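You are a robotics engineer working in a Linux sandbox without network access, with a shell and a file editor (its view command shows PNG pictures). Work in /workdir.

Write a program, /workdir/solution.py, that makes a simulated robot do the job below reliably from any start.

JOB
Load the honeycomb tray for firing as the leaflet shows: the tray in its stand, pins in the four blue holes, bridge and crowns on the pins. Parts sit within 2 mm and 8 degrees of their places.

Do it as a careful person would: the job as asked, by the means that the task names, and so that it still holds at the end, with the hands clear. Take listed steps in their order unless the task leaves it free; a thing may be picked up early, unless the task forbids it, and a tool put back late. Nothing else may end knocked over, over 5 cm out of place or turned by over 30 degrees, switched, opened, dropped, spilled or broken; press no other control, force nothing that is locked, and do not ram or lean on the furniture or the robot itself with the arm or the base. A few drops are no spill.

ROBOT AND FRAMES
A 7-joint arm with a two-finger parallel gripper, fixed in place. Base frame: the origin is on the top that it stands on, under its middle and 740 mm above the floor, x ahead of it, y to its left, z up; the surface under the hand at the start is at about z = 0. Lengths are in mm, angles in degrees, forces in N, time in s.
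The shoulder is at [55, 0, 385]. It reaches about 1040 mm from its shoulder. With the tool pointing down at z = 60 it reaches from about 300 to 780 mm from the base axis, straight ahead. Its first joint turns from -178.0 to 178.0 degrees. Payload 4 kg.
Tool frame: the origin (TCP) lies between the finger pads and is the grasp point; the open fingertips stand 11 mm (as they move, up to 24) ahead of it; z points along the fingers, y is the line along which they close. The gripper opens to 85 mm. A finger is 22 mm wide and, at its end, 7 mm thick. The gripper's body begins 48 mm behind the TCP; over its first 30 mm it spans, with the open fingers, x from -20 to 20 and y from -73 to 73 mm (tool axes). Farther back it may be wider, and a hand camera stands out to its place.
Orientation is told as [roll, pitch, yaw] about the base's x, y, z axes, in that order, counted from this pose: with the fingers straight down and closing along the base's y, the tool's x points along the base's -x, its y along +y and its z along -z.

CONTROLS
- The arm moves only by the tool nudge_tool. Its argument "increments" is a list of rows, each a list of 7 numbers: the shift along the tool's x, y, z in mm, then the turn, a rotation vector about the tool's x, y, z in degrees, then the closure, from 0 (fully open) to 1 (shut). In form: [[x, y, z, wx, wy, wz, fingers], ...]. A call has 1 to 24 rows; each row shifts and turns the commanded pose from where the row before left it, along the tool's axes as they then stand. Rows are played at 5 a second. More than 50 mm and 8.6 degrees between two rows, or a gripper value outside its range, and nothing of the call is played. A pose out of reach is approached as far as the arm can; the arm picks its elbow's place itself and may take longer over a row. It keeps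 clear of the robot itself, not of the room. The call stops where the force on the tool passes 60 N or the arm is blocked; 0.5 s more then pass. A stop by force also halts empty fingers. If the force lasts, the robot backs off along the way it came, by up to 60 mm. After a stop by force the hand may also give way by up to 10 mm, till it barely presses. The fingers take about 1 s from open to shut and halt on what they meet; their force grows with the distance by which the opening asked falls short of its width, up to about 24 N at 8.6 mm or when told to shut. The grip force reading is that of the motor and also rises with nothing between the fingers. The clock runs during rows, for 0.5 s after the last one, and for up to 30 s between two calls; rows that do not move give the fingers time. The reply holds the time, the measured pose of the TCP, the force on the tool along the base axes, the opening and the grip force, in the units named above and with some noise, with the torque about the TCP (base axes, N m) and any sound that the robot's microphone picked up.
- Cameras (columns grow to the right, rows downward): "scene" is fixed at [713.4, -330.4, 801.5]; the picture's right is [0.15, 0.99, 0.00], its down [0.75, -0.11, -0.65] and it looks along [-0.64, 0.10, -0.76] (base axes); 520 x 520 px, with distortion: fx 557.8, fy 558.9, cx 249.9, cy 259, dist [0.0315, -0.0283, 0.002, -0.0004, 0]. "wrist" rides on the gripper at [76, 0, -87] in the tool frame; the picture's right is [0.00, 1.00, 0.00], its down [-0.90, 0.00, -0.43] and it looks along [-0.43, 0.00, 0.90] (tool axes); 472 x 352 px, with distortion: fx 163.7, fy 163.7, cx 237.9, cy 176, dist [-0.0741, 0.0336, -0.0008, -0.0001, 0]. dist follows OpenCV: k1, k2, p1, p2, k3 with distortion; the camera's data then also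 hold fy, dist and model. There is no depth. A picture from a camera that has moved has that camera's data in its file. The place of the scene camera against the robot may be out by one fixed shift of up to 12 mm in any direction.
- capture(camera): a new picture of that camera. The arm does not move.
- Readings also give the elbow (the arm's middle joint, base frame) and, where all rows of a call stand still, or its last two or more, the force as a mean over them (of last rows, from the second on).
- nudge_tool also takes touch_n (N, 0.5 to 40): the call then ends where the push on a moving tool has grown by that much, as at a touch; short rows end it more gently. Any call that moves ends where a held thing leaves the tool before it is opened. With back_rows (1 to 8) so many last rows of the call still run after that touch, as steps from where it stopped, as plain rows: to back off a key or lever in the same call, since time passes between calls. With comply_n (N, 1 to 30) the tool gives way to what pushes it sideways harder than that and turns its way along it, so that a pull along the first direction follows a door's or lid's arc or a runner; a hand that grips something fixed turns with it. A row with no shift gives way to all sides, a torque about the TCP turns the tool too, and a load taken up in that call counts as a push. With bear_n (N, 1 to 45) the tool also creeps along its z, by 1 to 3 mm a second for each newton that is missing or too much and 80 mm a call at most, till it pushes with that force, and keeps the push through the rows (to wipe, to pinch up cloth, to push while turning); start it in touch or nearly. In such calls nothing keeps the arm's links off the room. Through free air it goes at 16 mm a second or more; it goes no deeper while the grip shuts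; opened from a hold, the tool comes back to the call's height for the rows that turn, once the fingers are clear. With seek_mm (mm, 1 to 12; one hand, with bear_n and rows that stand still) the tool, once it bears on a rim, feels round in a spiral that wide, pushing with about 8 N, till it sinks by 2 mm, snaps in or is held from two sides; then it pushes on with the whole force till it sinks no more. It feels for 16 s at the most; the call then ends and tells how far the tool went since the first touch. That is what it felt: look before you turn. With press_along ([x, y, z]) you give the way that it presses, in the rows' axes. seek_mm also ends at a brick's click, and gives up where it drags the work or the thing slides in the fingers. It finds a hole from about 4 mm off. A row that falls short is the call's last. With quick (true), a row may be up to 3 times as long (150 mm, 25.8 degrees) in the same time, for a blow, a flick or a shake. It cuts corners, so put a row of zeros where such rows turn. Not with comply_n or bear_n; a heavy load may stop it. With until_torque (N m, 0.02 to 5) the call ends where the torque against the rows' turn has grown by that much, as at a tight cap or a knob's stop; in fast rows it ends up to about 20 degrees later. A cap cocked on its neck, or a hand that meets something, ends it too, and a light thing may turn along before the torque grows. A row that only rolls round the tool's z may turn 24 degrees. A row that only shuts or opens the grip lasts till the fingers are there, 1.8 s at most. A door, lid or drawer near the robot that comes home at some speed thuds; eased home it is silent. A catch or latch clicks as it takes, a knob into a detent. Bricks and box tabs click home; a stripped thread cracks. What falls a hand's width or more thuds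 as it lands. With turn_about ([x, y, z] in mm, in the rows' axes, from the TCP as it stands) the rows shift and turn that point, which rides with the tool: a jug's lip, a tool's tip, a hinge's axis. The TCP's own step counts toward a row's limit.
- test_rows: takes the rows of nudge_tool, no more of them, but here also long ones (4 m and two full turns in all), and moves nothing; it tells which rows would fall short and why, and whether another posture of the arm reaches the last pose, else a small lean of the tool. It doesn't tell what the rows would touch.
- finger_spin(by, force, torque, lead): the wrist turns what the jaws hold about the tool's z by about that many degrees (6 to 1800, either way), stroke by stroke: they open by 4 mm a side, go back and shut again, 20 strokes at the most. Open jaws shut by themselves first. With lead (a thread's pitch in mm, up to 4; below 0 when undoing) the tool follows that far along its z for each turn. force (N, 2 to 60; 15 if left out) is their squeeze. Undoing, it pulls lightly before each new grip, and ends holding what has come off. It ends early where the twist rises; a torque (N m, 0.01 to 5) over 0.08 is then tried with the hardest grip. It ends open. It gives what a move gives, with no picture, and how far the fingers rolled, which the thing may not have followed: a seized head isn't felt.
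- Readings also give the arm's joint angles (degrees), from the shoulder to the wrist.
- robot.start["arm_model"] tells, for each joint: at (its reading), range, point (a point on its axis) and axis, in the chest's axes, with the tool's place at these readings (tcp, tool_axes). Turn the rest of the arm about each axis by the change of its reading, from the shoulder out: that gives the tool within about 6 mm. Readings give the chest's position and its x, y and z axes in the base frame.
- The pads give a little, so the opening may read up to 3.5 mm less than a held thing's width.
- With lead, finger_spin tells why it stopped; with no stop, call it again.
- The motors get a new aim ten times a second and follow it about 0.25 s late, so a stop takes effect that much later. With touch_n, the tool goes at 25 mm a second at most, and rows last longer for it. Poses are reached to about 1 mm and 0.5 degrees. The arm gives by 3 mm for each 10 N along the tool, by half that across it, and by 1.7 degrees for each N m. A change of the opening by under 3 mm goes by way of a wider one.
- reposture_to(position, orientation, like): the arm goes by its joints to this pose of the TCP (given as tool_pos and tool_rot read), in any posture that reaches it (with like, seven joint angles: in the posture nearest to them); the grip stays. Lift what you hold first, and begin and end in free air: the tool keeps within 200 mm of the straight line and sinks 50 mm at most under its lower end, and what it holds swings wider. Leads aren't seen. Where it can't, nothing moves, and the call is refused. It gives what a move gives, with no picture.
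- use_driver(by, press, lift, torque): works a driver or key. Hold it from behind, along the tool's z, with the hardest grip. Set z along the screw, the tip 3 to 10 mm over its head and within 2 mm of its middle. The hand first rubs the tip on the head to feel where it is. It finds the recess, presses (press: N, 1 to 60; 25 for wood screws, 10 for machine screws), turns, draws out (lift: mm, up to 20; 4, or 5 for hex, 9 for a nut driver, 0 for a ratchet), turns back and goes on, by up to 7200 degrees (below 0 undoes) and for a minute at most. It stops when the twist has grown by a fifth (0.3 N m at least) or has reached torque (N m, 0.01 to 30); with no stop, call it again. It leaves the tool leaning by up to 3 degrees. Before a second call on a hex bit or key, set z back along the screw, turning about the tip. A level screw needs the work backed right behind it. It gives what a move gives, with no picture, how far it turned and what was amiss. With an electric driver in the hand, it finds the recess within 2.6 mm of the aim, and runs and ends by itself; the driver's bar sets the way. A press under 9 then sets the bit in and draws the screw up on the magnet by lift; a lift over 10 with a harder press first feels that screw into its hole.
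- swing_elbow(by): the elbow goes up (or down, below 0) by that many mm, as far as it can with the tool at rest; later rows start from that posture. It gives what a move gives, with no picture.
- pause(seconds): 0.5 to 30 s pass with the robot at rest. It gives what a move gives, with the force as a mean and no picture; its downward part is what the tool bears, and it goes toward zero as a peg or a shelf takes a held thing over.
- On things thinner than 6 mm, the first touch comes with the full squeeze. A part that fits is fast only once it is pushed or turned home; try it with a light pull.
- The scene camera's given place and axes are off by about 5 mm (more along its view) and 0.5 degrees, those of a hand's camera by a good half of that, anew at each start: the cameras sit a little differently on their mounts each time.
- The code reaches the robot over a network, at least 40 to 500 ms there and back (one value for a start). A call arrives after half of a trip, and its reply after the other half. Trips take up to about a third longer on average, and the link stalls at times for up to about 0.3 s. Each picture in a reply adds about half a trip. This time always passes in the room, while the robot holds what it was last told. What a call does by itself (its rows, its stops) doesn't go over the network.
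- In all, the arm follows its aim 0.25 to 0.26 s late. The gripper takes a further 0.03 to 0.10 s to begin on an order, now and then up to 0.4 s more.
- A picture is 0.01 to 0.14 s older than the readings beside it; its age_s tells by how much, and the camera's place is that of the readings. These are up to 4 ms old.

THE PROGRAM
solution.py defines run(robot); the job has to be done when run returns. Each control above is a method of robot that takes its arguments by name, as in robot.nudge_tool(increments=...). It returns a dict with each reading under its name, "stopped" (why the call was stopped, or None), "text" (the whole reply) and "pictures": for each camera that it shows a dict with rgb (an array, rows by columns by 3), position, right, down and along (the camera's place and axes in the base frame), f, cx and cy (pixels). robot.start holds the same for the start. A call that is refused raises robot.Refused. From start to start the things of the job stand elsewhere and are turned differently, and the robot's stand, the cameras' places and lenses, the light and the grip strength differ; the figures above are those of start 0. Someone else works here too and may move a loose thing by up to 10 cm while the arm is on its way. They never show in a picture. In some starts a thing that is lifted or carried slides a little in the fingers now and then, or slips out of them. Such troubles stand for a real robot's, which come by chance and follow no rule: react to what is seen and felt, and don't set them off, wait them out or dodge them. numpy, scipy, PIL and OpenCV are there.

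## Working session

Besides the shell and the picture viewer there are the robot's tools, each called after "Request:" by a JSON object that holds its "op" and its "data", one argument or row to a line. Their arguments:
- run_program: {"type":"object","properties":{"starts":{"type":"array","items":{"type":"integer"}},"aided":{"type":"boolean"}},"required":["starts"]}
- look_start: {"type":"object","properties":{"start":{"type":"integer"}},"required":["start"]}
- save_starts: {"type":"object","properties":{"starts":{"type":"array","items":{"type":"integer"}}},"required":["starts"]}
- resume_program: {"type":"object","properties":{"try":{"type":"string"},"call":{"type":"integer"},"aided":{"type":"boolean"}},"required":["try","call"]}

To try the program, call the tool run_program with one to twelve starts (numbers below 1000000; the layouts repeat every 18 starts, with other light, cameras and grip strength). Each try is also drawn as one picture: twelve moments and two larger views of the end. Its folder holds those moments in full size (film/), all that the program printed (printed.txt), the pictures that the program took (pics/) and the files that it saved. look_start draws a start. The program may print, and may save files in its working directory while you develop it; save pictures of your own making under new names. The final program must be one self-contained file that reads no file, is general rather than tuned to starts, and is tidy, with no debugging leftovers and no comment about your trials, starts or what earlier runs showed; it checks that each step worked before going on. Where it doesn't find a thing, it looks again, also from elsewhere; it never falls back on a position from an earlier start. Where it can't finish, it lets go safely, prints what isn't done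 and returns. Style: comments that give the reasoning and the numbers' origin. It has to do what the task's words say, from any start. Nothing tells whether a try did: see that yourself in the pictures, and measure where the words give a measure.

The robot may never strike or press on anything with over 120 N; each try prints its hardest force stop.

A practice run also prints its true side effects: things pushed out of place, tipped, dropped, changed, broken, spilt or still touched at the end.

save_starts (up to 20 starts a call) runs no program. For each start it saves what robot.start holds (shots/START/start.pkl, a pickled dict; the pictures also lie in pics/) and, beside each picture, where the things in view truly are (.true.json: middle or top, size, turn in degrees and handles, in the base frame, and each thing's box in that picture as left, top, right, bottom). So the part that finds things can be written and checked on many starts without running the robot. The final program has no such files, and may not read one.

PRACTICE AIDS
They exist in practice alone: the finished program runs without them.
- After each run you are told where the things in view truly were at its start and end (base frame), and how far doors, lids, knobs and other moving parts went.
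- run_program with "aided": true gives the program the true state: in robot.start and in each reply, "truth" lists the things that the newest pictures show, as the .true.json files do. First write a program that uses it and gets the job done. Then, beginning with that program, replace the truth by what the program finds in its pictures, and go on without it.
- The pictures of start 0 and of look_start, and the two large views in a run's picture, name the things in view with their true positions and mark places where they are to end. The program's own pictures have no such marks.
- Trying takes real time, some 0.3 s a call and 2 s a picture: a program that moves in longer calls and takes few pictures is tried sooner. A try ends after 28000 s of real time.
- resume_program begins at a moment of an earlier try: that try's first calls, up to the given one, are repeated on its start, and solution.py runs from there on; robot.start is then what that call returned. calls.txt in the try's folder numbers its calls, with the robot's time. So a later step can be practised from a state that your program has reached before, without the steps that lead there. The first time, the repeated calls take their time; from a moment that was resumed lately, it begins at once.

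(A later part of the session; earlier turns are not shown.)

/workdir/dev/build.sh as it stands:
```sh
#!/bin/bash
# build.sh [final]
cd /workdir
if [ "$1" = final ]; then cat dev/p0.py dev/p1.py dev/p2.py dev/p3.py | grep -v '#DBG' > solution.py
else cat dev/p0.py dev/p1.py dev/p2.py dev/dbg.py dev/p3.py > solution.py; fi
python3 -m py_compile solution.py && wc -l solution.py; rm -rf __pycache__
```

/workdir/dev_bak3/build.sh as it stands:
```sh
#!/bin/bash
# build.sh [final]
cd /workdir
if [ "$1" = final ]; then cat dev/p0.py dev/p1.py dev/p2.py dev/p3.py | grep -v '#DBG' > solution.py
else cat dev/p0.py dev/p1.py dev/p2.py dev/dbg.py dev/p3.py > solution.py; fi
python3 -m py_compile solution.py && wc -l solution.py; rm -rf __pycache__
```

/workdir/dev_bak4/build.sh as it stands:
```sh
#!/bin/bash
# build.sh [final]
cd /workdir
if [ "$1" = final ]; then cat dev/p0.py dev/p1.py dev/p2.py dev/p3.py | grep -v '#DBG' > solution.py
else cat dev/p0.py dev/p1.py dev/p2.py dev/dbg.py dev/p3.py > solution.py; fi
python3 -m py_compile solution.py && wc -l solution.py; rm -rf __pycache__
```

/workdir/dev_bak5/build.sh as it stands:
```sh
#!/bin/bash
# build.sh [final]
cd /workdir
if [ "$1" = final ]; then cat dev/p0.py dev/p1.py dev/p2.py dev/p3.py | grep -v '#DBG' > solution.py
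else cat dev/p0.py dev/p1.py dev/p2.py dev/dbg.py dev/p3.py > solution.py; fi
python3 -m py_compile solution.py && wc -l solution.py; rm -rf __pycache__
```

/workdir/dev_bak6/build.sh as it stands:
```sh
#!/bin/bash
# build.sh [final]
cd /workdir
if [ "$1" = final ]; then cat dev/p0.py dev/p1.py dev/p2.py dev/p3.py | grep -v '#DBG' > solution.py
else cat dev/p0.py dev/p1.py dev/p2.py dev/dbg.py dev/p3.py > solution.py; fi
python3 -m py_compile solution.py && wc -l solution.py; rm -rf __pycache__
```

```bash
cd /workdir && bash dev/build.sh final && wc -l solution.py && sed -n 1,420p solution.py
```

```text
1508 solution.py
1508 solution.py
"""Loads the honeycomb tray for firing, in the leaflet's order: the tray into its stand, a pin into
each of the four blue holes, the bridge on the close pair of pins, a crown on each of the others.

The fits are tighter than the cameras' mounting errors, so the hand camera is first calibrated on
the tray's grid of holes, and every part is then measured from close above. After each step the
tray is inspected, and the first thing that it lacks is done next. A part that has slipped out of
the fingers is searched for, brought to a clear spot, stood up and loaded from there.

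Lengths are in mm, angles in degrees, forces in N; positions are in the base frame unless said.
"""
import collections
import contextlib
import itertools

import cv2
import numpy as np
from scipy.optimize import least_squares
from scipy.spatial.transform import Rotation

UP = np.array([0.0, 0.0, 1.0])
FINGERS_DOWN = np.diag([-1.0, 1.0, -1.0])      # the tool's axes at tool_rot = 0
STILL = [0.0] * 6
FULL_OPENING = 85.0
WRIST_BACK = 309.0      # TCP to the wrist's centre, from the arm model
WRIST_RANGE = (268.0, 700.0)    # from the shoulder: 243 with the elbow at its stop, 730 stretched
FINGER_HALF = 11.0      # half a finger's width
FINGER_END, FINGER_THICK = 7.0, 12.0    # a finger's thickness at its end, and from 5.5 mm above that


class Trouble(Exception):
    """A step that cannot be finished."""


class Retry(Exception):
    """A try at a step that went wrong in a way that another try may mend."""


def turn(vector):
    return Rotation.from_rotvec(vector, degrees=True).as_matrix()


def turn_of(matrix):
    return Rotation.from_matrix(matrix).as_rotvec(degrees=True)


def heading(degrees):
    return np.array([np.cos(np.radians(degrees)), np.sin(np.radians(degrees)), 0.0])


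def bearing(vector):
    return float(np.degrees(np.arctan2(vector[1], vector[0])))


def wrap(degrees, period=360.0):
    return (degrees + period / 2) % period - period / 2


def unit(vector):
    return vector / np.linalg.norm(vector)


def tilt_to(axis):
    """The shortest turn (a rotation vector) that takes the vertical to this axis."""
    normal = np.cross(UP, axis)
    size = np.linalg.norm(normal)
    return normal / max(size, 1e-9) * np.degrees(np.arctan2(size, axis[2]))


def tool_axes(yaw, lean=0.0):
    """Fingers down at this yaw, leant about the closing line toward the camera's side."""
    return turn(UP * yaw) @ turn([0, -lean, 0]) @ FINGERS_DOWN


def split_axes(axes):
    """A tool orientation as (yaw, tilt): first the yaw, then the tilt about a level axis."""
    tilt = tilt_to(-axes[:, 2])
    return bearing(-(turn(-tilt) @ axes)[:, 0]), tilt


def tip_reach(opening):
    """How far the fingertips stand ahead of the TCP: they swing on 57 mm links, 11 mm when open."""
    return np.sqrt(57.15 ** 2 - (opening / 2 - 5.6) ** 2) - 33.0


def fingertip(opening, offset=0.0):
    """In the tool's frame, a point on the line midway between the fingertips' edges."""
    return np.array([offset, 0.0, tip_reach(opening)])


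class Hand:
    """Moves the tool to poses given in the base frame."""

    def __init__(self, robot):
        self.robot = robot
        self.state = robot.start
        self.closure, self.holding = 0.0, False
        model = robot.start["arm_model"]
        first, second = np.array(model["point"][:2]) + robot.start["chest position"]
        self.shoulder = np.array([first[0], first[1], second[2]])

    @property
    def pos(self):
        return np.array(self.state["tool_pos"], float)

    @property
    def axes(self):
        rot = Rotation.from_euler("xyz", self.state["tool_rot"], degrees=True)
        return rot.as_matrix() @ FINGERS_DOWN

    @property
    def width(self):
        return self.state["gripper_width"]

    def easy_yaw(self, pos):
        """The yaw at which the last joint is in the middle of its range: camera outward."""
        return bearing(pos - self.shoulder) + 180.0

    def twist(self, pos, axes):
        return wrap(split_axes(axes)[0] - self.easy_yaw(pos))

    def room(self, pos, axes):
        """How far the wrist is from where the arm is folded or stretched to its limit."""
        distance = np.linalg.norm(pos - WRIST_BACK * axes[:, 2] - self.shoulder)
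        return min(distance - WRIST_RANGE[0], WRIST_RANGE[1] - distance)

    def is_empty(self):
        """Fingers with nothing between them reach the opening that they are asked for."""
        return self.width < FULL_OPENING * (1 - self.closure) + 1.5

    def play(self, rows, **options):
        """Plays rows of [shift, turn] with the present closure; False if the call was stopped."""
        rows = [[float(v) for v in row] + [self.closure] for row in rows]
        for first in range(0, len(rows), 24):
            self.state = self.robot.nudge_tool(increments=rows[first:first + 24], **options)
            stopped = self.state["stopped"] or ""
            if "left the tool" in stopped or self.holding and self.is_empty():
                self.holding = False
                raise Retry("it slipped out of the fingers")
            if stopped:
                return False
        return True

    def rows_to(self, poses, step):
        """Rows through the poses. Yaw and tilt change separately, and the yaw goes the way
        round that the last joint allows."""
        rows, pos, axes = [], self.pos, self.axes
        for goal, goal_axes in poses:
            start, (yaw, tilt), tilt_end = pos, split_axes(axes), split_axes(goal_axes)[1]
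            swing = (self.twist(goal, goal_axes) - self.twist(pos, axes)
                     + wrap(self.easy_yaw(goal) - self.easy_yaw(pos)))
            count = int(max(np.linalg.norm(goal - start) / step,
                            np.hypot(swing, np.linalg.norm(tilt_end - tilt)) / 7.5)) + 1
            for share in np.arange(1, count + 1) / count:
                new_pos = start + share * (goal - start)
                new_axes = turn(tilt + share * (tilt_end - tilt)) @ tool_axes(yaw + share * swing)
                rows.append([*axes.T @ (new_pos - pos), *turn_of(axes.T @ new_axes)])
                pos, axes = new_pos, new_axes
        return rows

    def move(self, *poses, step=30.0):
        """Free travel; the last, still row lets the arm settle before it is read."""
        if not self.play(self.rows_to(poses, step) + [STILL]):
            raise Retry(f"the arm was stopped on its way ({self.state['stopped']})")
        goal, axes = poses[-1]
        if np.linalg.norm(goal - self.pos) > 25 or np.linalg.norm(turn_of(axes @ self.axes.T)) > 8:
            raise Retry("the arm fell short of its goal")
        # At the edge of its reach the arm lays its elbow over to one side, and would leave it there.
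        if abs(self.state["joint angles"][2]) > 40 and self.room(self.pos, self.axes) > 0:
            self.state = self.robot.swing_elbow(by=400)

    def is_contorted(self):
        """Close to the robot the wrist goes through its straight position and may come out turned
        over, which leaves the last joint no room. An upright hand needs joints 3 and 5 within 70."""
        angles = self.state["joint angles"]
        return -self.axes[2, 2] > 0.8 and max(abs(angles[2]), abs(angles[4])) > 80

    def straighten(self, pos):
        """Goes by the joints to an upright hand at this place, with the elbow up and no joint twisted."""
        yaw = self.easy_yaw(pos)
        with contextlib.suppress(self.robot.Refused):
            self.state = self.robot.reposture_to(position=pos.tolist(), orientation=[0.0, 0.0, wrap(yaw)],
                                                 like=[wrap(yaw + 180), 30.0, 0.0, 120.0, 0.0, 30.0, 0.0])

    def shift(self, vector, step, **options):
        """A short straight move in whole millimetres, the arm's own steps. Told to give way only
        at 30 N, the arm keeps its line to 0.3 mm instead of 1 mm."""
        vector = np.round(vector)
        count = int(np.linalg.norm(vector) / step) + 1
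        return self.play([[*self.axes.T @ vector / count, 0, 0, 0]] * count, comply_n=30, **options)

    def lower(self, height, step=1.5):
        """Down to this height of the TCP; True if it touched something first. 4 N is well above
        the force reading's noise, and at 1.5 mm a row the late stop adds about 6 N."""
        return not self.shift(UP * (height - self.pos[2]), step, touch_n=4)

    def rise(self, height):
        if self.pos[2] < height - 1:
            self.shift(UP * (height - self.pos[2]), 12.0)

    def lift(self, height):
        """Rises with a new load. No part weighs 4 N: such a pull means that the fingers have
        caught something fixed as well."""
        start = self.pos[2]
        if not self.shift(UP * 12, 4.0, touch_n=4):
            self.lower(start)
            raise Retry("it does not come free")
        self.rise(height)

    def settle(self, point, target, axes, within):
        """Brings a point that rides with the tool over the target. The arm moves in whole
        millimetres and half degrees; half degrees, on the lever from the TCP to the point,
        make up the fractions."""
        for _ in range(4):
            pos, now = self.pos, self.axes
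            askew = turn_of(axes @ now.T)
            if np.linalg.norm((target - pos - now @ point)[:2]) < within and abs(askew).max() < 0.9:
                return
            options = []
            for extra in itertools.product((-0.5, 0, 0.5), (-0.5, 0, 0.5), (0,)):
                rotation = np.round(2 * askew) / 2 + extra
                rest = (target - pos - turn(rotation) @ now @ point) * [1, 1, 0]
                cost = np.linalg.norm(rest - np.round(rest)) + 0.2 * np.linalg.norm(rotation - askew)
                options.append((cost, [*now.T @ np.round(rest), *now.T @ rotation]))
            row = min(options)[1]
            if not np.any(row):
                return
            self.play([row, STILL], comply_n=30)

    def open(self, opening):
        self.closure, self.holding = float(np.clip(1 - opening / FULL_OPENING, 0, 1)), False
        self.play([STILL])

    def take(self, width, squeeze, slack=1.2):
        """Closes on a thing of this width, asking for so many millimetres less."""
        self.open(width - squeeze)
        if self.is_empty() or abs(self.width - width) > slack:
            raise Retry(f"the fingers closed to {self.width} mm instead of {width} mm")
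        self.holding = True


# ---------------------------------------------------------------- the things, in mm
# Sizes are the parts' own, measured in close pictures of them and of the leaflet.

BOARD_HALF = (200.0, 75.0)
BOARD_TOP = 6.0
LEAFLET_HALF, LEAFLET_TOP = 210.0, 275.0
LEAFLET_LEAN = 27.0                     # backward, from the vertical
STAND_RADIUS = 46.0
POCKET_HALF, POCKET_CUT = 28.7, 7.2     # the stand's pocket; two corners on its +y side are cut
POCKET_MID = 24.7                       # height of the middle of the pocket's wall
POCKET_FLOOR = 22.0
TRAY_HALF, TRAY_THICK = 28.0, 13.0
PITCH = 6.0
HOLES = np.array([[x, y, 0.0] for y in np.arange(-21, 22, PITCH) for x in np.arange(-21, 22, PITCH)])
BLUE_HOLES = np.array([[9.0, 15, 0], [-9, 15, 0], [15, -15, 0], [-15, -15, 0]])

# A "tooth" is a crown or the bridge. A crown's length lies across the board, on its post and on
# its pin; the bridge's lies along it.
Kind = collections.namedtuple("Kind", "name length width")
PIN, CROWN, BRIDGE = Kind("pin", 25.0, 4.8), Kind("crown", 9.6, 8.0), Kind("bridge", 26.0, 9.8)
PIN_FOOT = 7.5                          # the narrow end, which goes into a hole
PIN_STANDS = PIN.length - PIN_FOOT      # above the tray
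PIN_TOP = 32.0                          # of a pin in its socket
SOCKET_RADIUS = 6.5
TOOTH_HIGH = 9.0
TOOTH_RIM = 14.0                        # lower edge of a tooth on its posts
POST_FLOOR = TOOTH_RIM - 1.5            # the fingers' floor round a tooth that is still on its post
TOOTH_SINKS = 6.0                       # how far a pin reaches up into a tooth
CROWN_FLATS = 10.0                      # a crown's ends are blunt points, with flats at this angle

# The leaflet's steps after the tray, each with its blue holes: four pins, the bridge on the close
# pair by the cut corners, and a crown on each of the others.
LOADS = [(PIN, [0]), (PIN, [1]), (PIN, [2]), (PIN, [3]), (BRIDGE, [0, 1]), (CROWN, [2]), (CROWN, [3])]


# ---------------------------------------------------------------- pictures

class Frame:
    """A position and three axes (columns)."""

    def __init__(self, pos, axes):
        self.pos, self.axes = np.array(pos, float), axes

    @classmethod
    def level(cls, pos, yaw=0.0):
        return cls(pos, turn(UP * yaw))

    @property
    def yaw(self):
        return bearing(self.axes[:, 0])

    def outer(self, points):
        return self.pos + np.asarray(points) @ self.axes.T

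    def inner(self, points):
        return (np.asarray(points) - self.pos) @ self.axes

    def times(self, other):
        return Frame(self.outer(other.pos), self.axes @ other.axes)

    def inverse(self):
        return Frame(-self.pos @ self.axes, self.axes.T)

    def moved(self, shift=(0, 0, 0), rotation=(0, 0, 0)):
        """Shifted and turned along its own axes."""
        return Frame(self.outer(shift), self.axes @ turn(rotation))


def camera_of(picture):
    axes = np.column_stack([picture["right"], picture["down"], picture["along"]])
    return Frame(picture["position"], Rotation.from_matrix(axes).as_matrix())


def grid(half, step):
    """Points of a plane, row by row, round its origin; half is a number or (x, y)."""
    xs, ys = (np.arange(-h + step / 2, h, step) for h in np.broadcast_to(half, 2))
    x, y = np.meshgrid(xs, ys)
    return np.dstack([x, y, np.zeros_like(x)])


class View:
    """A picture, its lens and its camera's place."""

    def __init__(self, picture, camera=None, tool=None):
        self.rgb = picture["rgb"].astype(np.float32)
        self.camera, self.tool = camera or camera_of(picture), tool
        self.focal = np.array([picture["f"], picture.get("fy", picture["f"])])
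        self.centre = np.array([picture["cx"], picture["cy"]])
        self.dist = picture.get("dist", np.zeros(5))

    def pixels(self, points, camera=None):
        local = (camera or self.camera).inner(points)
        depth = np.maximum(local[..., 2], 1.0)
        x, y = local[..., 0] / depth, local[..., 1] / depth
        k1, k2, p1, p2, k3 = self.dist
        r = np.minimum(x * x + y * y, 5.0)          # the lens polynomial holds only in the picture
        gain = 1 + r * (k1 + r * (k2 + r * k3))
        bent = [x * gain + 2 * p1 * x * y + p2 * (r + 2 * x * x),
                y * gain + p1 * (r + 2 * y * y) + 2 * p2 * x * y]
        return np.stack(bent, -1) * self.focal + self.centre

    def colours(self, points):
        at = self.pixels(points).astype(np.float32)
        return np.maximum(cv2.remap(self.rgb, at[..., 0], at[..., 1], cv2.INTER_CUBIC), 0)

    def plan(self, frame, half, step):
        """The picture laid flat on the frame's xy plane, to scale."""
        return self.colours(frame.outer(grid(half, step)))


def blur(image, sigma):
    return cv2.GaussianBlur(image.astype(np.float32), (0, 0), sigma)


def light(rgb):
    """Brightness as a logarithm, so that differences do not depend on the exposure."""
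    return np.log(rgb.mean(-1) + 8)


def warmth(rgb):
    """Yellow against blue, as a logarithm: a colour cast only adds a constant."""
    return np.log(rgb[..., :2].mean(-1) + 8) - np.log(rgb[..., 2] + 8)


def peak(score):
    return np.unravel_index(np.argmax(score), score.shape)


def correlate(image, pattern, least):
    """Normalised correlation that fades where the image varies by less than 'least'."""
    pattern = (pattern - pattern.mean()) / pattern.std() / pattern.size
    flat = np.full_like(pattern, 1 / pattern.size)
    match, mean, square = (cv2.matchTemplate(a, b, cv2.TM_CCORR)
                           for a, b in ((image, pattern), (image, flat), (image * image, flat)))
    return match / np.sqrt(np.maximum(square - mean * mean, 0) + least ** 2)


def find_board(view, around, half, yaws, step):
    """The board is a rectangle bluer than the table along all four of its edges.
    Gives its frame and the share of its outline that shows this."""
    best = (-np.inf, None)
    along, across = (round(h / step) for h in BOARD_HALF)
    gap = max(1, round(3 / step))
    for yaw in yaws:
        frame = Frame.level([*around[:2], BOARD_TOP], yaw)
        warm = blur(warmth(view.plan(frame, half, step)), 0.7 * gap)
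        # 0.1 is about half the step in warmth from board to table; tanh keeps stronger edges,
        # of other things, from counting for more
        rise_x = np.tanh((np.roll(warm, -gap, 1) - np.roll(warm, gap, 1)) / 0.1)
        rise_y = np.tanh((np.roll(warm, -gap, 0) - np.roll(warm, gap, 0)) / 0.1)
        ends, sides = cv2.blur(rise_x, (1, 2 * across + 1)), cv2.blur(rise_y, (2 * along + 1, 1))
        score = (np.roll(ends, -along, 1) - np.roll(ends, along, 1)
                 + np.roll(sides, -across, 0) - np.roll(sides, across, 0)) / 4
        score[:across] = score[-across:] = score[:, :along] = score[:, -along:] = -1
        at = peak(score)
        if score[at] > best[0]:
            best = (score[at], frame.moved(grid(half, step)[at]))
    return best[1], best[0]


def find_leaflet(view, board):
    """The leaflet's foot is the nearest long straight edge beyond which the table turns paper
    white. Gives a frame in the middle of that edge, its y pointing into the leaflet, or None."""
    found, half, step = [], (160.0, 330.0), 2.0
    for yaw in board.yaw + np.r_[np.arange(-30, 31, 1.5), np.arange(150, 211, 1.5)]:
        frame = Frame.level([*board.pos[:2], 0], yaw)
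        rgb = view.plan(frame, half, step)
        blue = np.log(rgb[..., 2] + 8)
        rise = np.clip((blue[3:] - blue[:-3]) / 0.15, -1, 1) * (rgb[:-3].mean(-1) > 35)
        score, ys = rise.mean(1), grid(half, step)[1:-2, 0, 1]
        score[ys < BOARD_HALF[1] + 15] = 0
        found += [(score[i], ys[i], frame) for i in np.flatnonzero(score > 0.45)]
    if not found:
        return None
    top = max(score for score, _, _ in found)
    nearest = min(y for score, y, _ in found if score > 0.75 * top)
    _, y, frame = max((f for f in found if f[1] < nearest + 8), key=lambda f: f[0])
    # The middle is where the leaflet's length covers the most of that edge; the dark fingers hide some.
    blue = np.log(view.plan(frame.moved([0, y, 0]), (400.0, 10.0), step)[..., 2] + 8)
    rise = np.clip((blue[-5:].max(0) - blue[:2].mean(0)) / 0.15, 0, 1)
```

```bash
cd /workdir && sed -n 420,800p solution.py
```

```text
    rise = np.clip((blue[-5:].max(0) - blue[:2].mean(0)) / 0.15, 0, 1)
    seen = blue.min(0) > np.median(blue[0]) - 0.4
    cover = np.convolve((rise - 0.6) * seen, np.ones(round(2 * LEAFLET_HALF / step)), "valid")
    return frame.moved([(np.argmax(cover) - len(cover) // 2) * step, y, 0], [-LEAFLET_LEAN, 0, 0])


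def spot_tray(view, around, half, allowed):
    """The tray in a picture from afar, where only its rim and blue holes show: the best fit of
    its pattern, in brightness and warmth, among the allowed places, and how good it is (to 1)."""
    fine, step, inner = 0.25, 2.0, TRAY_HALF - 1
    x, y, _ = np.moveaxis(grid(inner, fine), -1, 0)
    hole = (abs(x % PITCH - 3) < 1.85) & (abs(y % PITCH - 3) < 1.85) & (abs(x) < 24) & (abs(y) < 24)
    blue = np.any([(abs(x - bx) < 3) & (abs(y - by) < 3) for bx, by, _ in BLUE_HOLES], 0)
    size, best = round(2 * inner / step), (-np.inf, None)
    bright, warm = (cv2.resize(blur(layer, 2 / fine), (size, size), interpolation=cv2.INTER_AREA)
                    for layer in (1.0 - (hole | blue), 1.0 - blue))
    for yaw in range(0, 360, 10):
        frame = Frame.level([*around[:2], TRAY_THICK + 3], yaw)
        rgb, middles = view.plan(frame, half, step), frame.outer(grid(half - inner + step / 2, step))
        score = (correlate(blur(np.log(rgb[..., 0] + 8), 0.7), bright, 0.04)
                 + correlate(blur(warmth(rgb), 0.7), warm, 0.02)) / 2 * allowed(middles)
        at = peak(score)
        if score[at] > best[0]:
            best = (score[at], middles[at])
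    return best[1], best[0]


def see_holes(view, tray):
    """The holes that show, and their pixels. Each hole's offset is the phase of the darkness
    in its cell; darkness is clipped so that lit and unlit hole walls count alike."""
    step, cell = 0.25, 24
    red = view.plan(tray, 27.0, step)[..., 0]
    top = blur(cv2.dilate(red, np.ones((cell + 1, cell + 1))), 10)
    dark = np.clip(1 - red / (top + 1), 0.1, 0.5)[12:-12, 12:-12]
    cells = dark.reshape(8, cell, 8, cell).transpose(0, 2, 1, 3).reshape(64, cell, cell)
    wave = np.exp(2j * np.pi * np.arange(-3 + step / 2, 3, step) / PITCH) / cell
    phases = np.column_stack([cells.mean(1) @ wave, cells.mean(2) @ wave])
    shows = abs(phases).min(1) > 0.02
    offsets = np.column_stack([np.angle(phases) * PITCH / (2 * np.pi), np.zeros(64)])
    return HOLES[shows], view.pixels(tray.outer((HOLES + offsets)[shows]))


def fit_pose(view, frame, points, pixels):
    """The frame, moved so that these of its points fall on these pixels, and the median miss."""
    fit = least_squares(lambda x: (view.pixels(frame.moved(x[:3], x[3:]).outer(points)) - pixels).ravel(),
                        np.zeros(6), loss="soft_l1", f_scale=0.3, max_nfev=40)
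    return frame.moved(fit.x[:3], fit.x[3:]), np.median(abs(fit.fun))


class Sighting:
    """The tray's full pose from one close picture and a guess good to 2 mm, with the holes that
    gave it. A good fit misses them by about 0.15 px."""

    def __init__(self, view, tray):
        self.view, self.tray, self.miss = view, tray, np.inf
        for _ in range(4):
            self.holes, self.pixels = see_holes(view, self.tray)
            if len(self.holes) < 30:
                self.miss = np.inf
                break
            self.tray, self.miss = fit_pose(view, self.tray, self.holes, self.pixels)
        self.good = self.miss < 0.4


def track_tray(view, tray):
    """A sighting of the tray within 15 mm of this frame. Its grid repeats, so a fit may be out by
    whole holes; the right place then shows at least half a row more of them."""
    sighting = Sighting(view, tray)
    place = max((sighting.tray.moved(shift) for shift in grid(2.5 * PITCH, PITCH).reshape(-1, 3)),
                key=lambda place: len(see_holes(view, place)[0]))
    other = Sighting(view, place)
    return other if len(other.holes) >= len(sighting.holes) + 4 else sighting


def spots(level, step, radius, least):
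    """The cells where the level peaks and tops all of a ring round it by 'least', best first."""
    size = round(radius / step)
    ring = cv2.circle(np.zeros((2 * size + 1,) * 2, np.uint8), (size, size), size, 1)
    lead = level - cv2.dilate(level, ring)
    cells = np.argwhere((lead > least) & (level == cv2.dilate(level, np.ones((size + 1,) * 2))))
    return sorted(map(tuple, cells), key=lambda cell: -lead[cell])


def sight_tray(view, plane, half):
    """The tray near this frame, at any yaw and tilt, or None. Its blue holes are cool spots in
    warm surroundings, and their trapezium fits only one way round."""
    step, model = 0.5, np.column_stack([BLUE_HOLES[:, :2], np.ones(4)])
    cool = -blur(warmth(view.plan(plane, half, step)), 1.5 / step)
    marks = [grid(half, step)[cell] for cell in spots(cool, step, 7.5, 0.08)[:6]]
    sightings = []
    for four in map(np.array, itertools.permutations(marks, 4)):
        affine = np.linalg.lstsq(model, four, rcond=None)[0]
        left, scales, right = np.linalg.svd(affine[:2, :2])
        if (abs(model @ affine - four).max() > 1.5 or np.linalg.det(affine[:2, :2]) < 0
                or scales[0] > 1.5 or scales[1] < 0.55):
            continue
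        flat = plane.moved(affine[2], UP * bearing((left @ right)[0]))
        # a flat thing tilted toward or away from the camera looks much alike: try both
        for tilt in (0, 25, -25):
            guess = flat.moved(rotation=tilt * np.array([*left[:, 0], 0]))
            guess = fit_pose(view, guess, BLUE_HOLES, view.pixels(plane.outer(four)))[0]
            sightings.append(Sighting(view, guess))
    return min((s for s in sightings if s.good), key=lambda s: s.miss, default=None)


def pocket_outline():
    """Points along the pocket's walls, clear of the corners, and the outward normal at each."""
    h, c = POCKET_HALF, POCKET_HALF - POCKET_CUT
    corners = np.array([[-h, -h, 0], [h, -h, 0], [h, c, 0], [c, h, 0], [-c, h, 0], [-h, c, 0]])
    points, normals = [], []
    for start, end in zip(corners, np.roll(corners, -1, 0)):
        way, length = unit(end - start), np.linalg.norm(end - start)
        for distance in np.linspace(2.5, length - 2.5, max(6, int(length / 2.5))):
            points.append(start + way * distance)
            normals.append(np.cross(way, UP))
    return np.array(points), np.array(normals)


def fit_pocket(view, guess):
    """Seen from above its middle, the pocket's walls are thin dark lines. Gives the pocket's
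    level frame, +y toward the cut corners, or None."""
    points, normals = pocket_outline()
    step, half, best = 0.5, 44.0, (-np.inf, None)
    pattern = np.zeros((128, 128), np.float32)
    for column, row, _ in np.round((points + 32) / step - 0.5).astype(int):
        pattern[row, column] = 1
    pattern = blur(pattern, 1.5)
    for yaw in (quarter + small for quarter in (0, 90, 180, 270) for small in (-3, 0, 3)):
        frame = guess.moved(rotation=UP * yaw)
        image = light(view.plan(frame, half, step))
        lines = cv2.morphologyEx(image, cv2.MORPH_BLACKHAT, np.ones((9, 9)))
        score = cv2.matchTemplate(np.minimum(lines, 0.25), pattern, cv2.TM_CCOEFF_NORMED)
        row, col = peak(score)
        if score[row, col] > best[0]:
            best = (score[row, col], frame.moved([col * step + 32 - half, row * step + 32 - half, 0]))
    pocket, across = best[1], np.arange(-3.0, 3.01, 0.1)
    for _ in range(3):
        lines = pocket.outer(points[:, None] + normals[:, None] * across[:, None])
        profiles = cv2.blur(light(view.colours(lines)), (5, 1))
        depth = np.minimum(profiles[:, :-24], profiles[:, 24:]) - profiles[:, 12:-12]
        offset, strength = across[12:-12][depth.argmax(1)], depth.max(1)
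        use = strength > 0.06
        if use.sum() < 0.45 * len(points):
            return None
        # unknowns: shift, turn (radians) and the walls' common offset, which takes up depth errors
        design = np.column_stack([normals[:, :2], np.cross(points, normals)[:, 2], np.ones(len(points))])
        x = least_squares(lambda x: (design @ x - offset)[use], np.zeros(4), loss="cauchy", f_scale=0.2).x
        pocket = pocket.moved([x[0], x[1], 0], UP * np.degrees(x[2]))
    return pocket if np.median(abs(design @ x - offset)[use]) < 0.3 else None


def calibrate(nominal, groups):
    """Fits the hand camera's mount to groups of sightings in which the tray lay still. Gives the
    mount, the tray's last pose, and whether all agree. Errors are scaled by what is usual: 0.5 px
    for a hole, 0.17 mm for a reading of the tool, and for the mount 0.3 degrees, 2.5 mm sideways
    and 4 mm along its view."""
    sightings = [(number, s) for number, group in enumerate(groups) for s in group]
    first_jitter = 6 + 6 * len(groups)

    def unpack(x):
        frames = [nominal] + [group[-1].tray for group in groups]
        return [frame.moved(d[:3], d[3:]) for frame, d in zip(frames, x[:first_jitter].reshape(-1, 6))]

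    def errors(x):
        mount, *trays = unpack(x)
        parts = [x[:3] / [2.5, 2.5, 4.0], x[3:6] / 0.3, x[first_jitter:] / 0.17]
        for (number, s), jitter in zip(sightings, x[first_jitter:].reshape(-1, 3)):
            camera = Frame(s.view.tool.pos + jitter, s.view.tool.axes).times(mount)
            parts.append((s.view.pixels(trays[number].outer(s.holes), camera) - s.pixels).ravel() / 0.5)
        return np.concatenate(parts)

    fit = least_squares(errors, np.zeros(first_jitter + 3 * len(sightings)), method="lm")
    mount, *trays = unpack(fit.x)
    last = fit.fun[-sightings[-1][1].pixels.size:]
    agrees = np.abs(fit.x[first_jitter:]).max() < 0.8 and np.median(abs(last)) < 1.0
    return mount, trays[-1], agrees


def weighted_middle(weight, points):
    return np.tensordot(weight, points, 2) / weight.sum()


def find_pin_tops(view, frame, half):
    """The tops of upright pins in the frame's plane. In blue light such a top is a small spot,
    brighter than the holder or the yellow tray 4.5 mm round it."""
    step, tops = 0.25, []
    points, blue = frame.outer(grid(half, step)), view.plan(frame, half, step)[..., 2]
    for row, col in spots(blur(np.log(blue + 8), 0.7 / step), step, 4.5, 0.2):
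        near = np.s_[max(row - 12, 0):row + 13, max(col - 12, 0):col + 13]
        top = weighted_middle(np.maximum(blue[near] - 0.75 * blue[near].max(), 0), points[near])
        if all(np.linalg.norm(top - other) > 8 for other in tops):      # else a glint on its side
            tops.append(top)
    return tops


def has_pin(view, tray, hole):
    """Whether a pin's top shows over this hole. A pin leans by up to 1.5 mm in its hole."""
    top = tray.moved(hole + UP * PIN_STANDS)
    return any(np.linalg.norm(pin - top.pos) < 2.5 for pin in find_pin_tops(view, top, 9.0))


def find_stray_pins(view, tray):
    """Frames at the tops of pins that stand in plain holes."""
    plane = tray.moved(UP * PIN_STANDS)
    tops = [plane.inner(top) for top in find_pin_tops(view, plane, TRAY_HALF + 2)]
    return [plane.moved(top) for top in tops if abs(top).max() < HOLES.max() + PITCH / 2
            and np.linalg.norm(top - BLUE_HOLES, axis=1).min() > PITCH - 2]


def has_tooth(view, tray, hole):
    """Whether a tooth hides the pin in this hole. Porcelain is about 0.05 less warm than the
    tray; a bare pin or a blue hole is 0.2 less."""
    plain = np.median(warmth(view.plan(tray, 24.0, 0.5)))
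    over = warmth(view.plan(tray.moved(hole + UP * PIN_STANDS), (3.0, 3.5), 0.5))
    return np.percentile(over, 15) > plain - 0.12


def find_shapes(level, frame, half, step, least):
    """The patches of a plan in which the level tops 'least', if they lie whole within it. Gives
    for each its frame (x along its length), its length, its width and its level summed over it."""
    points, shapes = grid(half, step), []
    count, labels, stats, _ = cv2.connectedComponentsWithStats((level > least).astype(np.uint8))
    for label in range(1, count):
        left, top, wide, high, area = stats[label]
        if min(left, top, level.shape[1] - left - wide, level.shape[0] - top - high) < 1 or area * step ** 2 < 12:
            continue
        inside = labels == label
        # The outline runs at about half the patch's own level, however bright that is.
        weight = np.clip(level / np.percentile(level[inside], 75), 0.3, 0.6) - 0.3
        weight *= cv2.dilate(inside.astype(np.uint8), np.ones((5, 5)))
        middle = weighted_middle(weight, points)
        spread = (points - middle)[..., :2]
        sizes, ways = np.linalg.eigh(weighted_middle(weight, spread[..., None] * spread[..., None, :]))
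        width, length = np.sqrt(13 * sizes)              # 12 for a rectangle, 16 for an ellipse
        yaw = wrap(bearing(ways[:, 1]), 180.0)
        shapes.append((frame.moved(middle, UP * yaw), length, width, level[inside].sum() * step ** 2))
    return shapes


def disc(radius, step):
    return cv2.getStructuringElement(cv2.MORPH_ELLIPSE, (2 * round(radius / step) + 1,) * 2)


def pin_outline(view, frame, half, step):
    """A plan that is 1 on a lying pin and 0 round it. A pin is a narrow ridge, bright in blue; it is
    scaled by its own brightness nearby, because the hand may shade one end."""
    blue = blur(np.log(view.plan(frame, half, step)[..., 2] + 8), 0.3 / step)
    ridge = cv2.morphologyEx(blue, cv2.MORPH_TOPHAT, disc(4, step))
    return ridge / np.maximum(cv2.dilate(ridge, disc(4, step)), 0.3)


def find_on_board(view, frame, half, kind):
    """Frames of the teeth or lying pins of this kind whose middles are in the frame's plane.
    Porcelain is yellow against the blue-grey board; the measure is linear in the colours, so that
    blur does not shift the outline."""
    step = 0.25
    if kind is PIN:
        level, least = pin_outline(view, frame, half, step), 0.5
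    else:
        rgb = view.plan(frame, half, step)
        rgb /= np.median(rgb.reshape(-1, 3), 0)
        level, least = blur(rgb[..., :2].mean(-1) - rgb[..., 2], 0.5 / step), 0.15
    return [part for part, length, width, _ in find_shapes(level, frame, half, step, least)
            if abs(length - kind.length) < 4.5 and abs(width - kind.width) < 3]


def find_new(before, after, frame, half, darker):
    """What has turned brighter or warmer, or else darker, between two pictures from one place, as (amount,
    frame). It must also stand out from what lies round it, which a shadow that has gone does not. Blurring
    by 2 mm takes out the tray's holes, and 1 mm of leeway the edges that shift between pictures."""
    def layers(view):
        rgb = blur(np.log(view.plan(frame, half, step) + 8), 2 / step)
        return np.dstack([-rgb[..., 0], -rgb[..., 1]] if darker else [rgb, 1.5 * (rgb[..., 0] - rgb[..., 2])])

    step = 0.5
    old, new = layers(before), layers(after)
    gain = new - cv2.dilate(old, disc(1, step)) - np.median(new - old, (0, 1))
    level = np.minimum(gain, cv2.morphologyEx(new, cv2.MORPH_TOPHAT, np.ones((41, 41)))).max(-1)
    for view in (before, after):        # leave out the fingers' half, and the blur from the picture's edges
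        column, row = np.moveaxis(view.pixels(frame.outer(grid(half, step))), -1, 0)
        level[(row > view.centre[1]) | (row < 8) | (column < 8) | (column > view.rgb.shape[1] - 9)] = 0
    return [(amount, part) for part, length, _, amount in find_shapes(level, frame, half, step, 0.06)
            if length < 1.5 * BRIDGE.length]


def pin_way(view, pin):
    """The bearing of a lying pin's foot: the way round in which its silhouette fits better."""
    step = 0.25
    x, y, _ = np.moveaxis(grid((15.0, 4.0), step), -1, 0)
    radius = np.interp(x, [-12.5, -4, 5, 5.1, 12.5], [1.6, 2.4, 2.4, 1.5, 1.5], left=0, right=0)
    silhouette = blur(abs(y) < radius, 0.6 / step)
    fits = [correlate(pin_outline(view, pin.moved(rotation=UP * way), (17.0, 8.0), step), silhouette, 0.01).max()
            for way in (0, 180)]
    return pin.yaw + 180.0 * np.argmax(fits)


def tooth_way(view, tooth, kind, any_way):
    """The bearing from a lying tooth's cusps to its rim, or None if it stands upright. From above,
    an upright tooth has grooves all round its middle, a lying one a single notch between its cusps,
    and one on its cusps a dark hollow; any way suits that, as long as it is across a bridge."""
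    step = 0.25
    ends = [tooth.moved([x, 0, 3]) for x in ((9, -9) if kind is BRIDGE else (0,))]
    turns = np.array([90, 270]) if kind is BRIDGE else np.arange(0, 360, 5)
    points = grid(6.0, step)
    radius = np.linalg.norm(points, axis=-1)
    top = np.mean([light(view.plan(end, 6.0, step)) for end in ends], 0)
    hollow = top[abs(radius - 3.25) < 0.25].mean() - top[radius < 1.5].mean()
    dark = cv2.morphologyEx(top, cv2.MORPH_BLACKHAT, disc(1.75, step))
    grooves = min(dark[(radius < 3) & (points @ heading(side) > 0.8)].mean() for side in range(0, 360, 15))
    if hollow > 0.14:                   # 0.25 or more on its cusps, else 0.05 or less
        return min(tooth.yaw + turns, key=lambda way: abs(wrap(way - any_way)))
    if grooves > 0.016:                 # about 0.04 upright, up to 0.012 lying
        return None

    def notch(angle):
        strip = np.mean([light(view.plan(end.moved(2.9 * heading(angle), UP * angle), (1.25, 2.625), step))
                         for end in ends], 0)
        return cv2.morphologyEx(strip, cv2.MORPH_BLACKHAT, np.ones((15, 1)))[6:-6].mean()

    return tooth.yaw + max(turns, key=notch) + 180.0


# ---------------------------------------------------------------- the job

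# Spheres (x, y, z, radius) round the gripper, the camera and the wrist; 20 mm will do round a finger.
BODY = np.array([[0, 48, -58, 30], [0, -48, -58, 30], [0, 0, -110, 50], [78, 0, -97, 34],
                 [0, 0, -200, 60], [0, 0, -300, 70]], float)
CARRY = 95.0            # height of the TCP between places: a held pin clears the loaded tray by 6 mm
CLOSE = 185.0           # height of the camera for close pictures, which puts the TCP just above CARRY
STRIPS = (0, -105, 105, -210)   # along the board, the middles of the strips that one close picture covers
FLAT = 70.0             # the lean at which the gripper's 75 mm body still clears the board by 10 mm
TRIES = 12              # steps in a row without progress; one fallen part may take half of them


class Job:
    def __init__(self, robot):
        self.robot, self.hand = robot, Hand(robot)
        self.nominal = self.tool.inverse().times(camera_of(robot.start["pictures"]["wrist"]))
        self.mount, self.groups = self.nominal, []      # the camera's calibration, and what gave it
        self.leaflet = self.board = self.tray = self.seat = None
        self.holders = {PIN: [], CROWN: [], BRIDGE: []}  # where the small parts were found
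        self.handled = []                               # where the fingers have gone for them
        self.tray_grasps = []                           # where the tray lay, and the grasp tried there
        self.before = {}                                # by strip, a picture with no fallen part in it
        self.seated, self.missing = False, list(LOADS)

    @property
    def tool(self):
        return Frame(self.hand.pos, self.hand.axes)

    # ------------------------------------------------------------ moving and looking

    def leaflet_gap(self, points):
        """How far each point is before the leaflet, above it, or past its ends, known to 12 mm."""
        if not self.leaflet:
            return np.full(len(points), np.inf)
        x, y, _ = self.leaflet.inner(points).T
        return np.max([-y, points[:, 2] - LEAFLET_TOP, abs(x) - LEAFLET_HALF - 12], 0)

    def margin(self, pos, axes, opening=FULL_OPENING):
        """The least of the hand's distances, in mm or degrees, from the leaflet and from the
        arm's limits. The last joint turns about 150 degrees either way with ease."""
        hull = np.vstack([[0, opening / 2, 0, 20], [0, -opening / 2, 0, 20], BODY])
        gaps = self.leaflet_gap(Frame(pos, axes).outer(hull[:, :3])) - hull[:, 3]
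        return min(gaps.min(), self.hand.room(pos, axes), 150 - abs(self.hand.twist(pos, axes)))

    def is_in_sight(self, view, points):
        """Whether the points lie neither behind nor under the leaflet, give or take 8 mm. What seems
        to lie there is only drawn on it."""
        if not self.leaflet:
            return True
        eye, (x, y, _) = self.leaflet.inner(view.camera.pos), np.moveaxis(self.leaflet.inner(points), -1, 0)
        crossing = x + (eye[0] - x) * y / np.maximum(y - eye[1], 1)
        return (y < 8) | (np.minimum(abs(x), abs(crossing)) > LEAFLET_HALF + 8)

    def gap(self, points, floor):
        """The least level distance from the points to anything that stands over 2 mm above this floor."""
        things = [(self.hand.shoulder, 110.0), (self.seat.pos - UP * TRAY_THICK, STAND_RADIUS)]
        for pin in self.holders[PIN]:
            things += [(pin.pos, PIN.width / 2), (pin.pos - UP * PIN_STANDS, SOCKET_RADIUS)]
        if floor != POST_FLOOR:         # there a tooth is to be taken from its post
```

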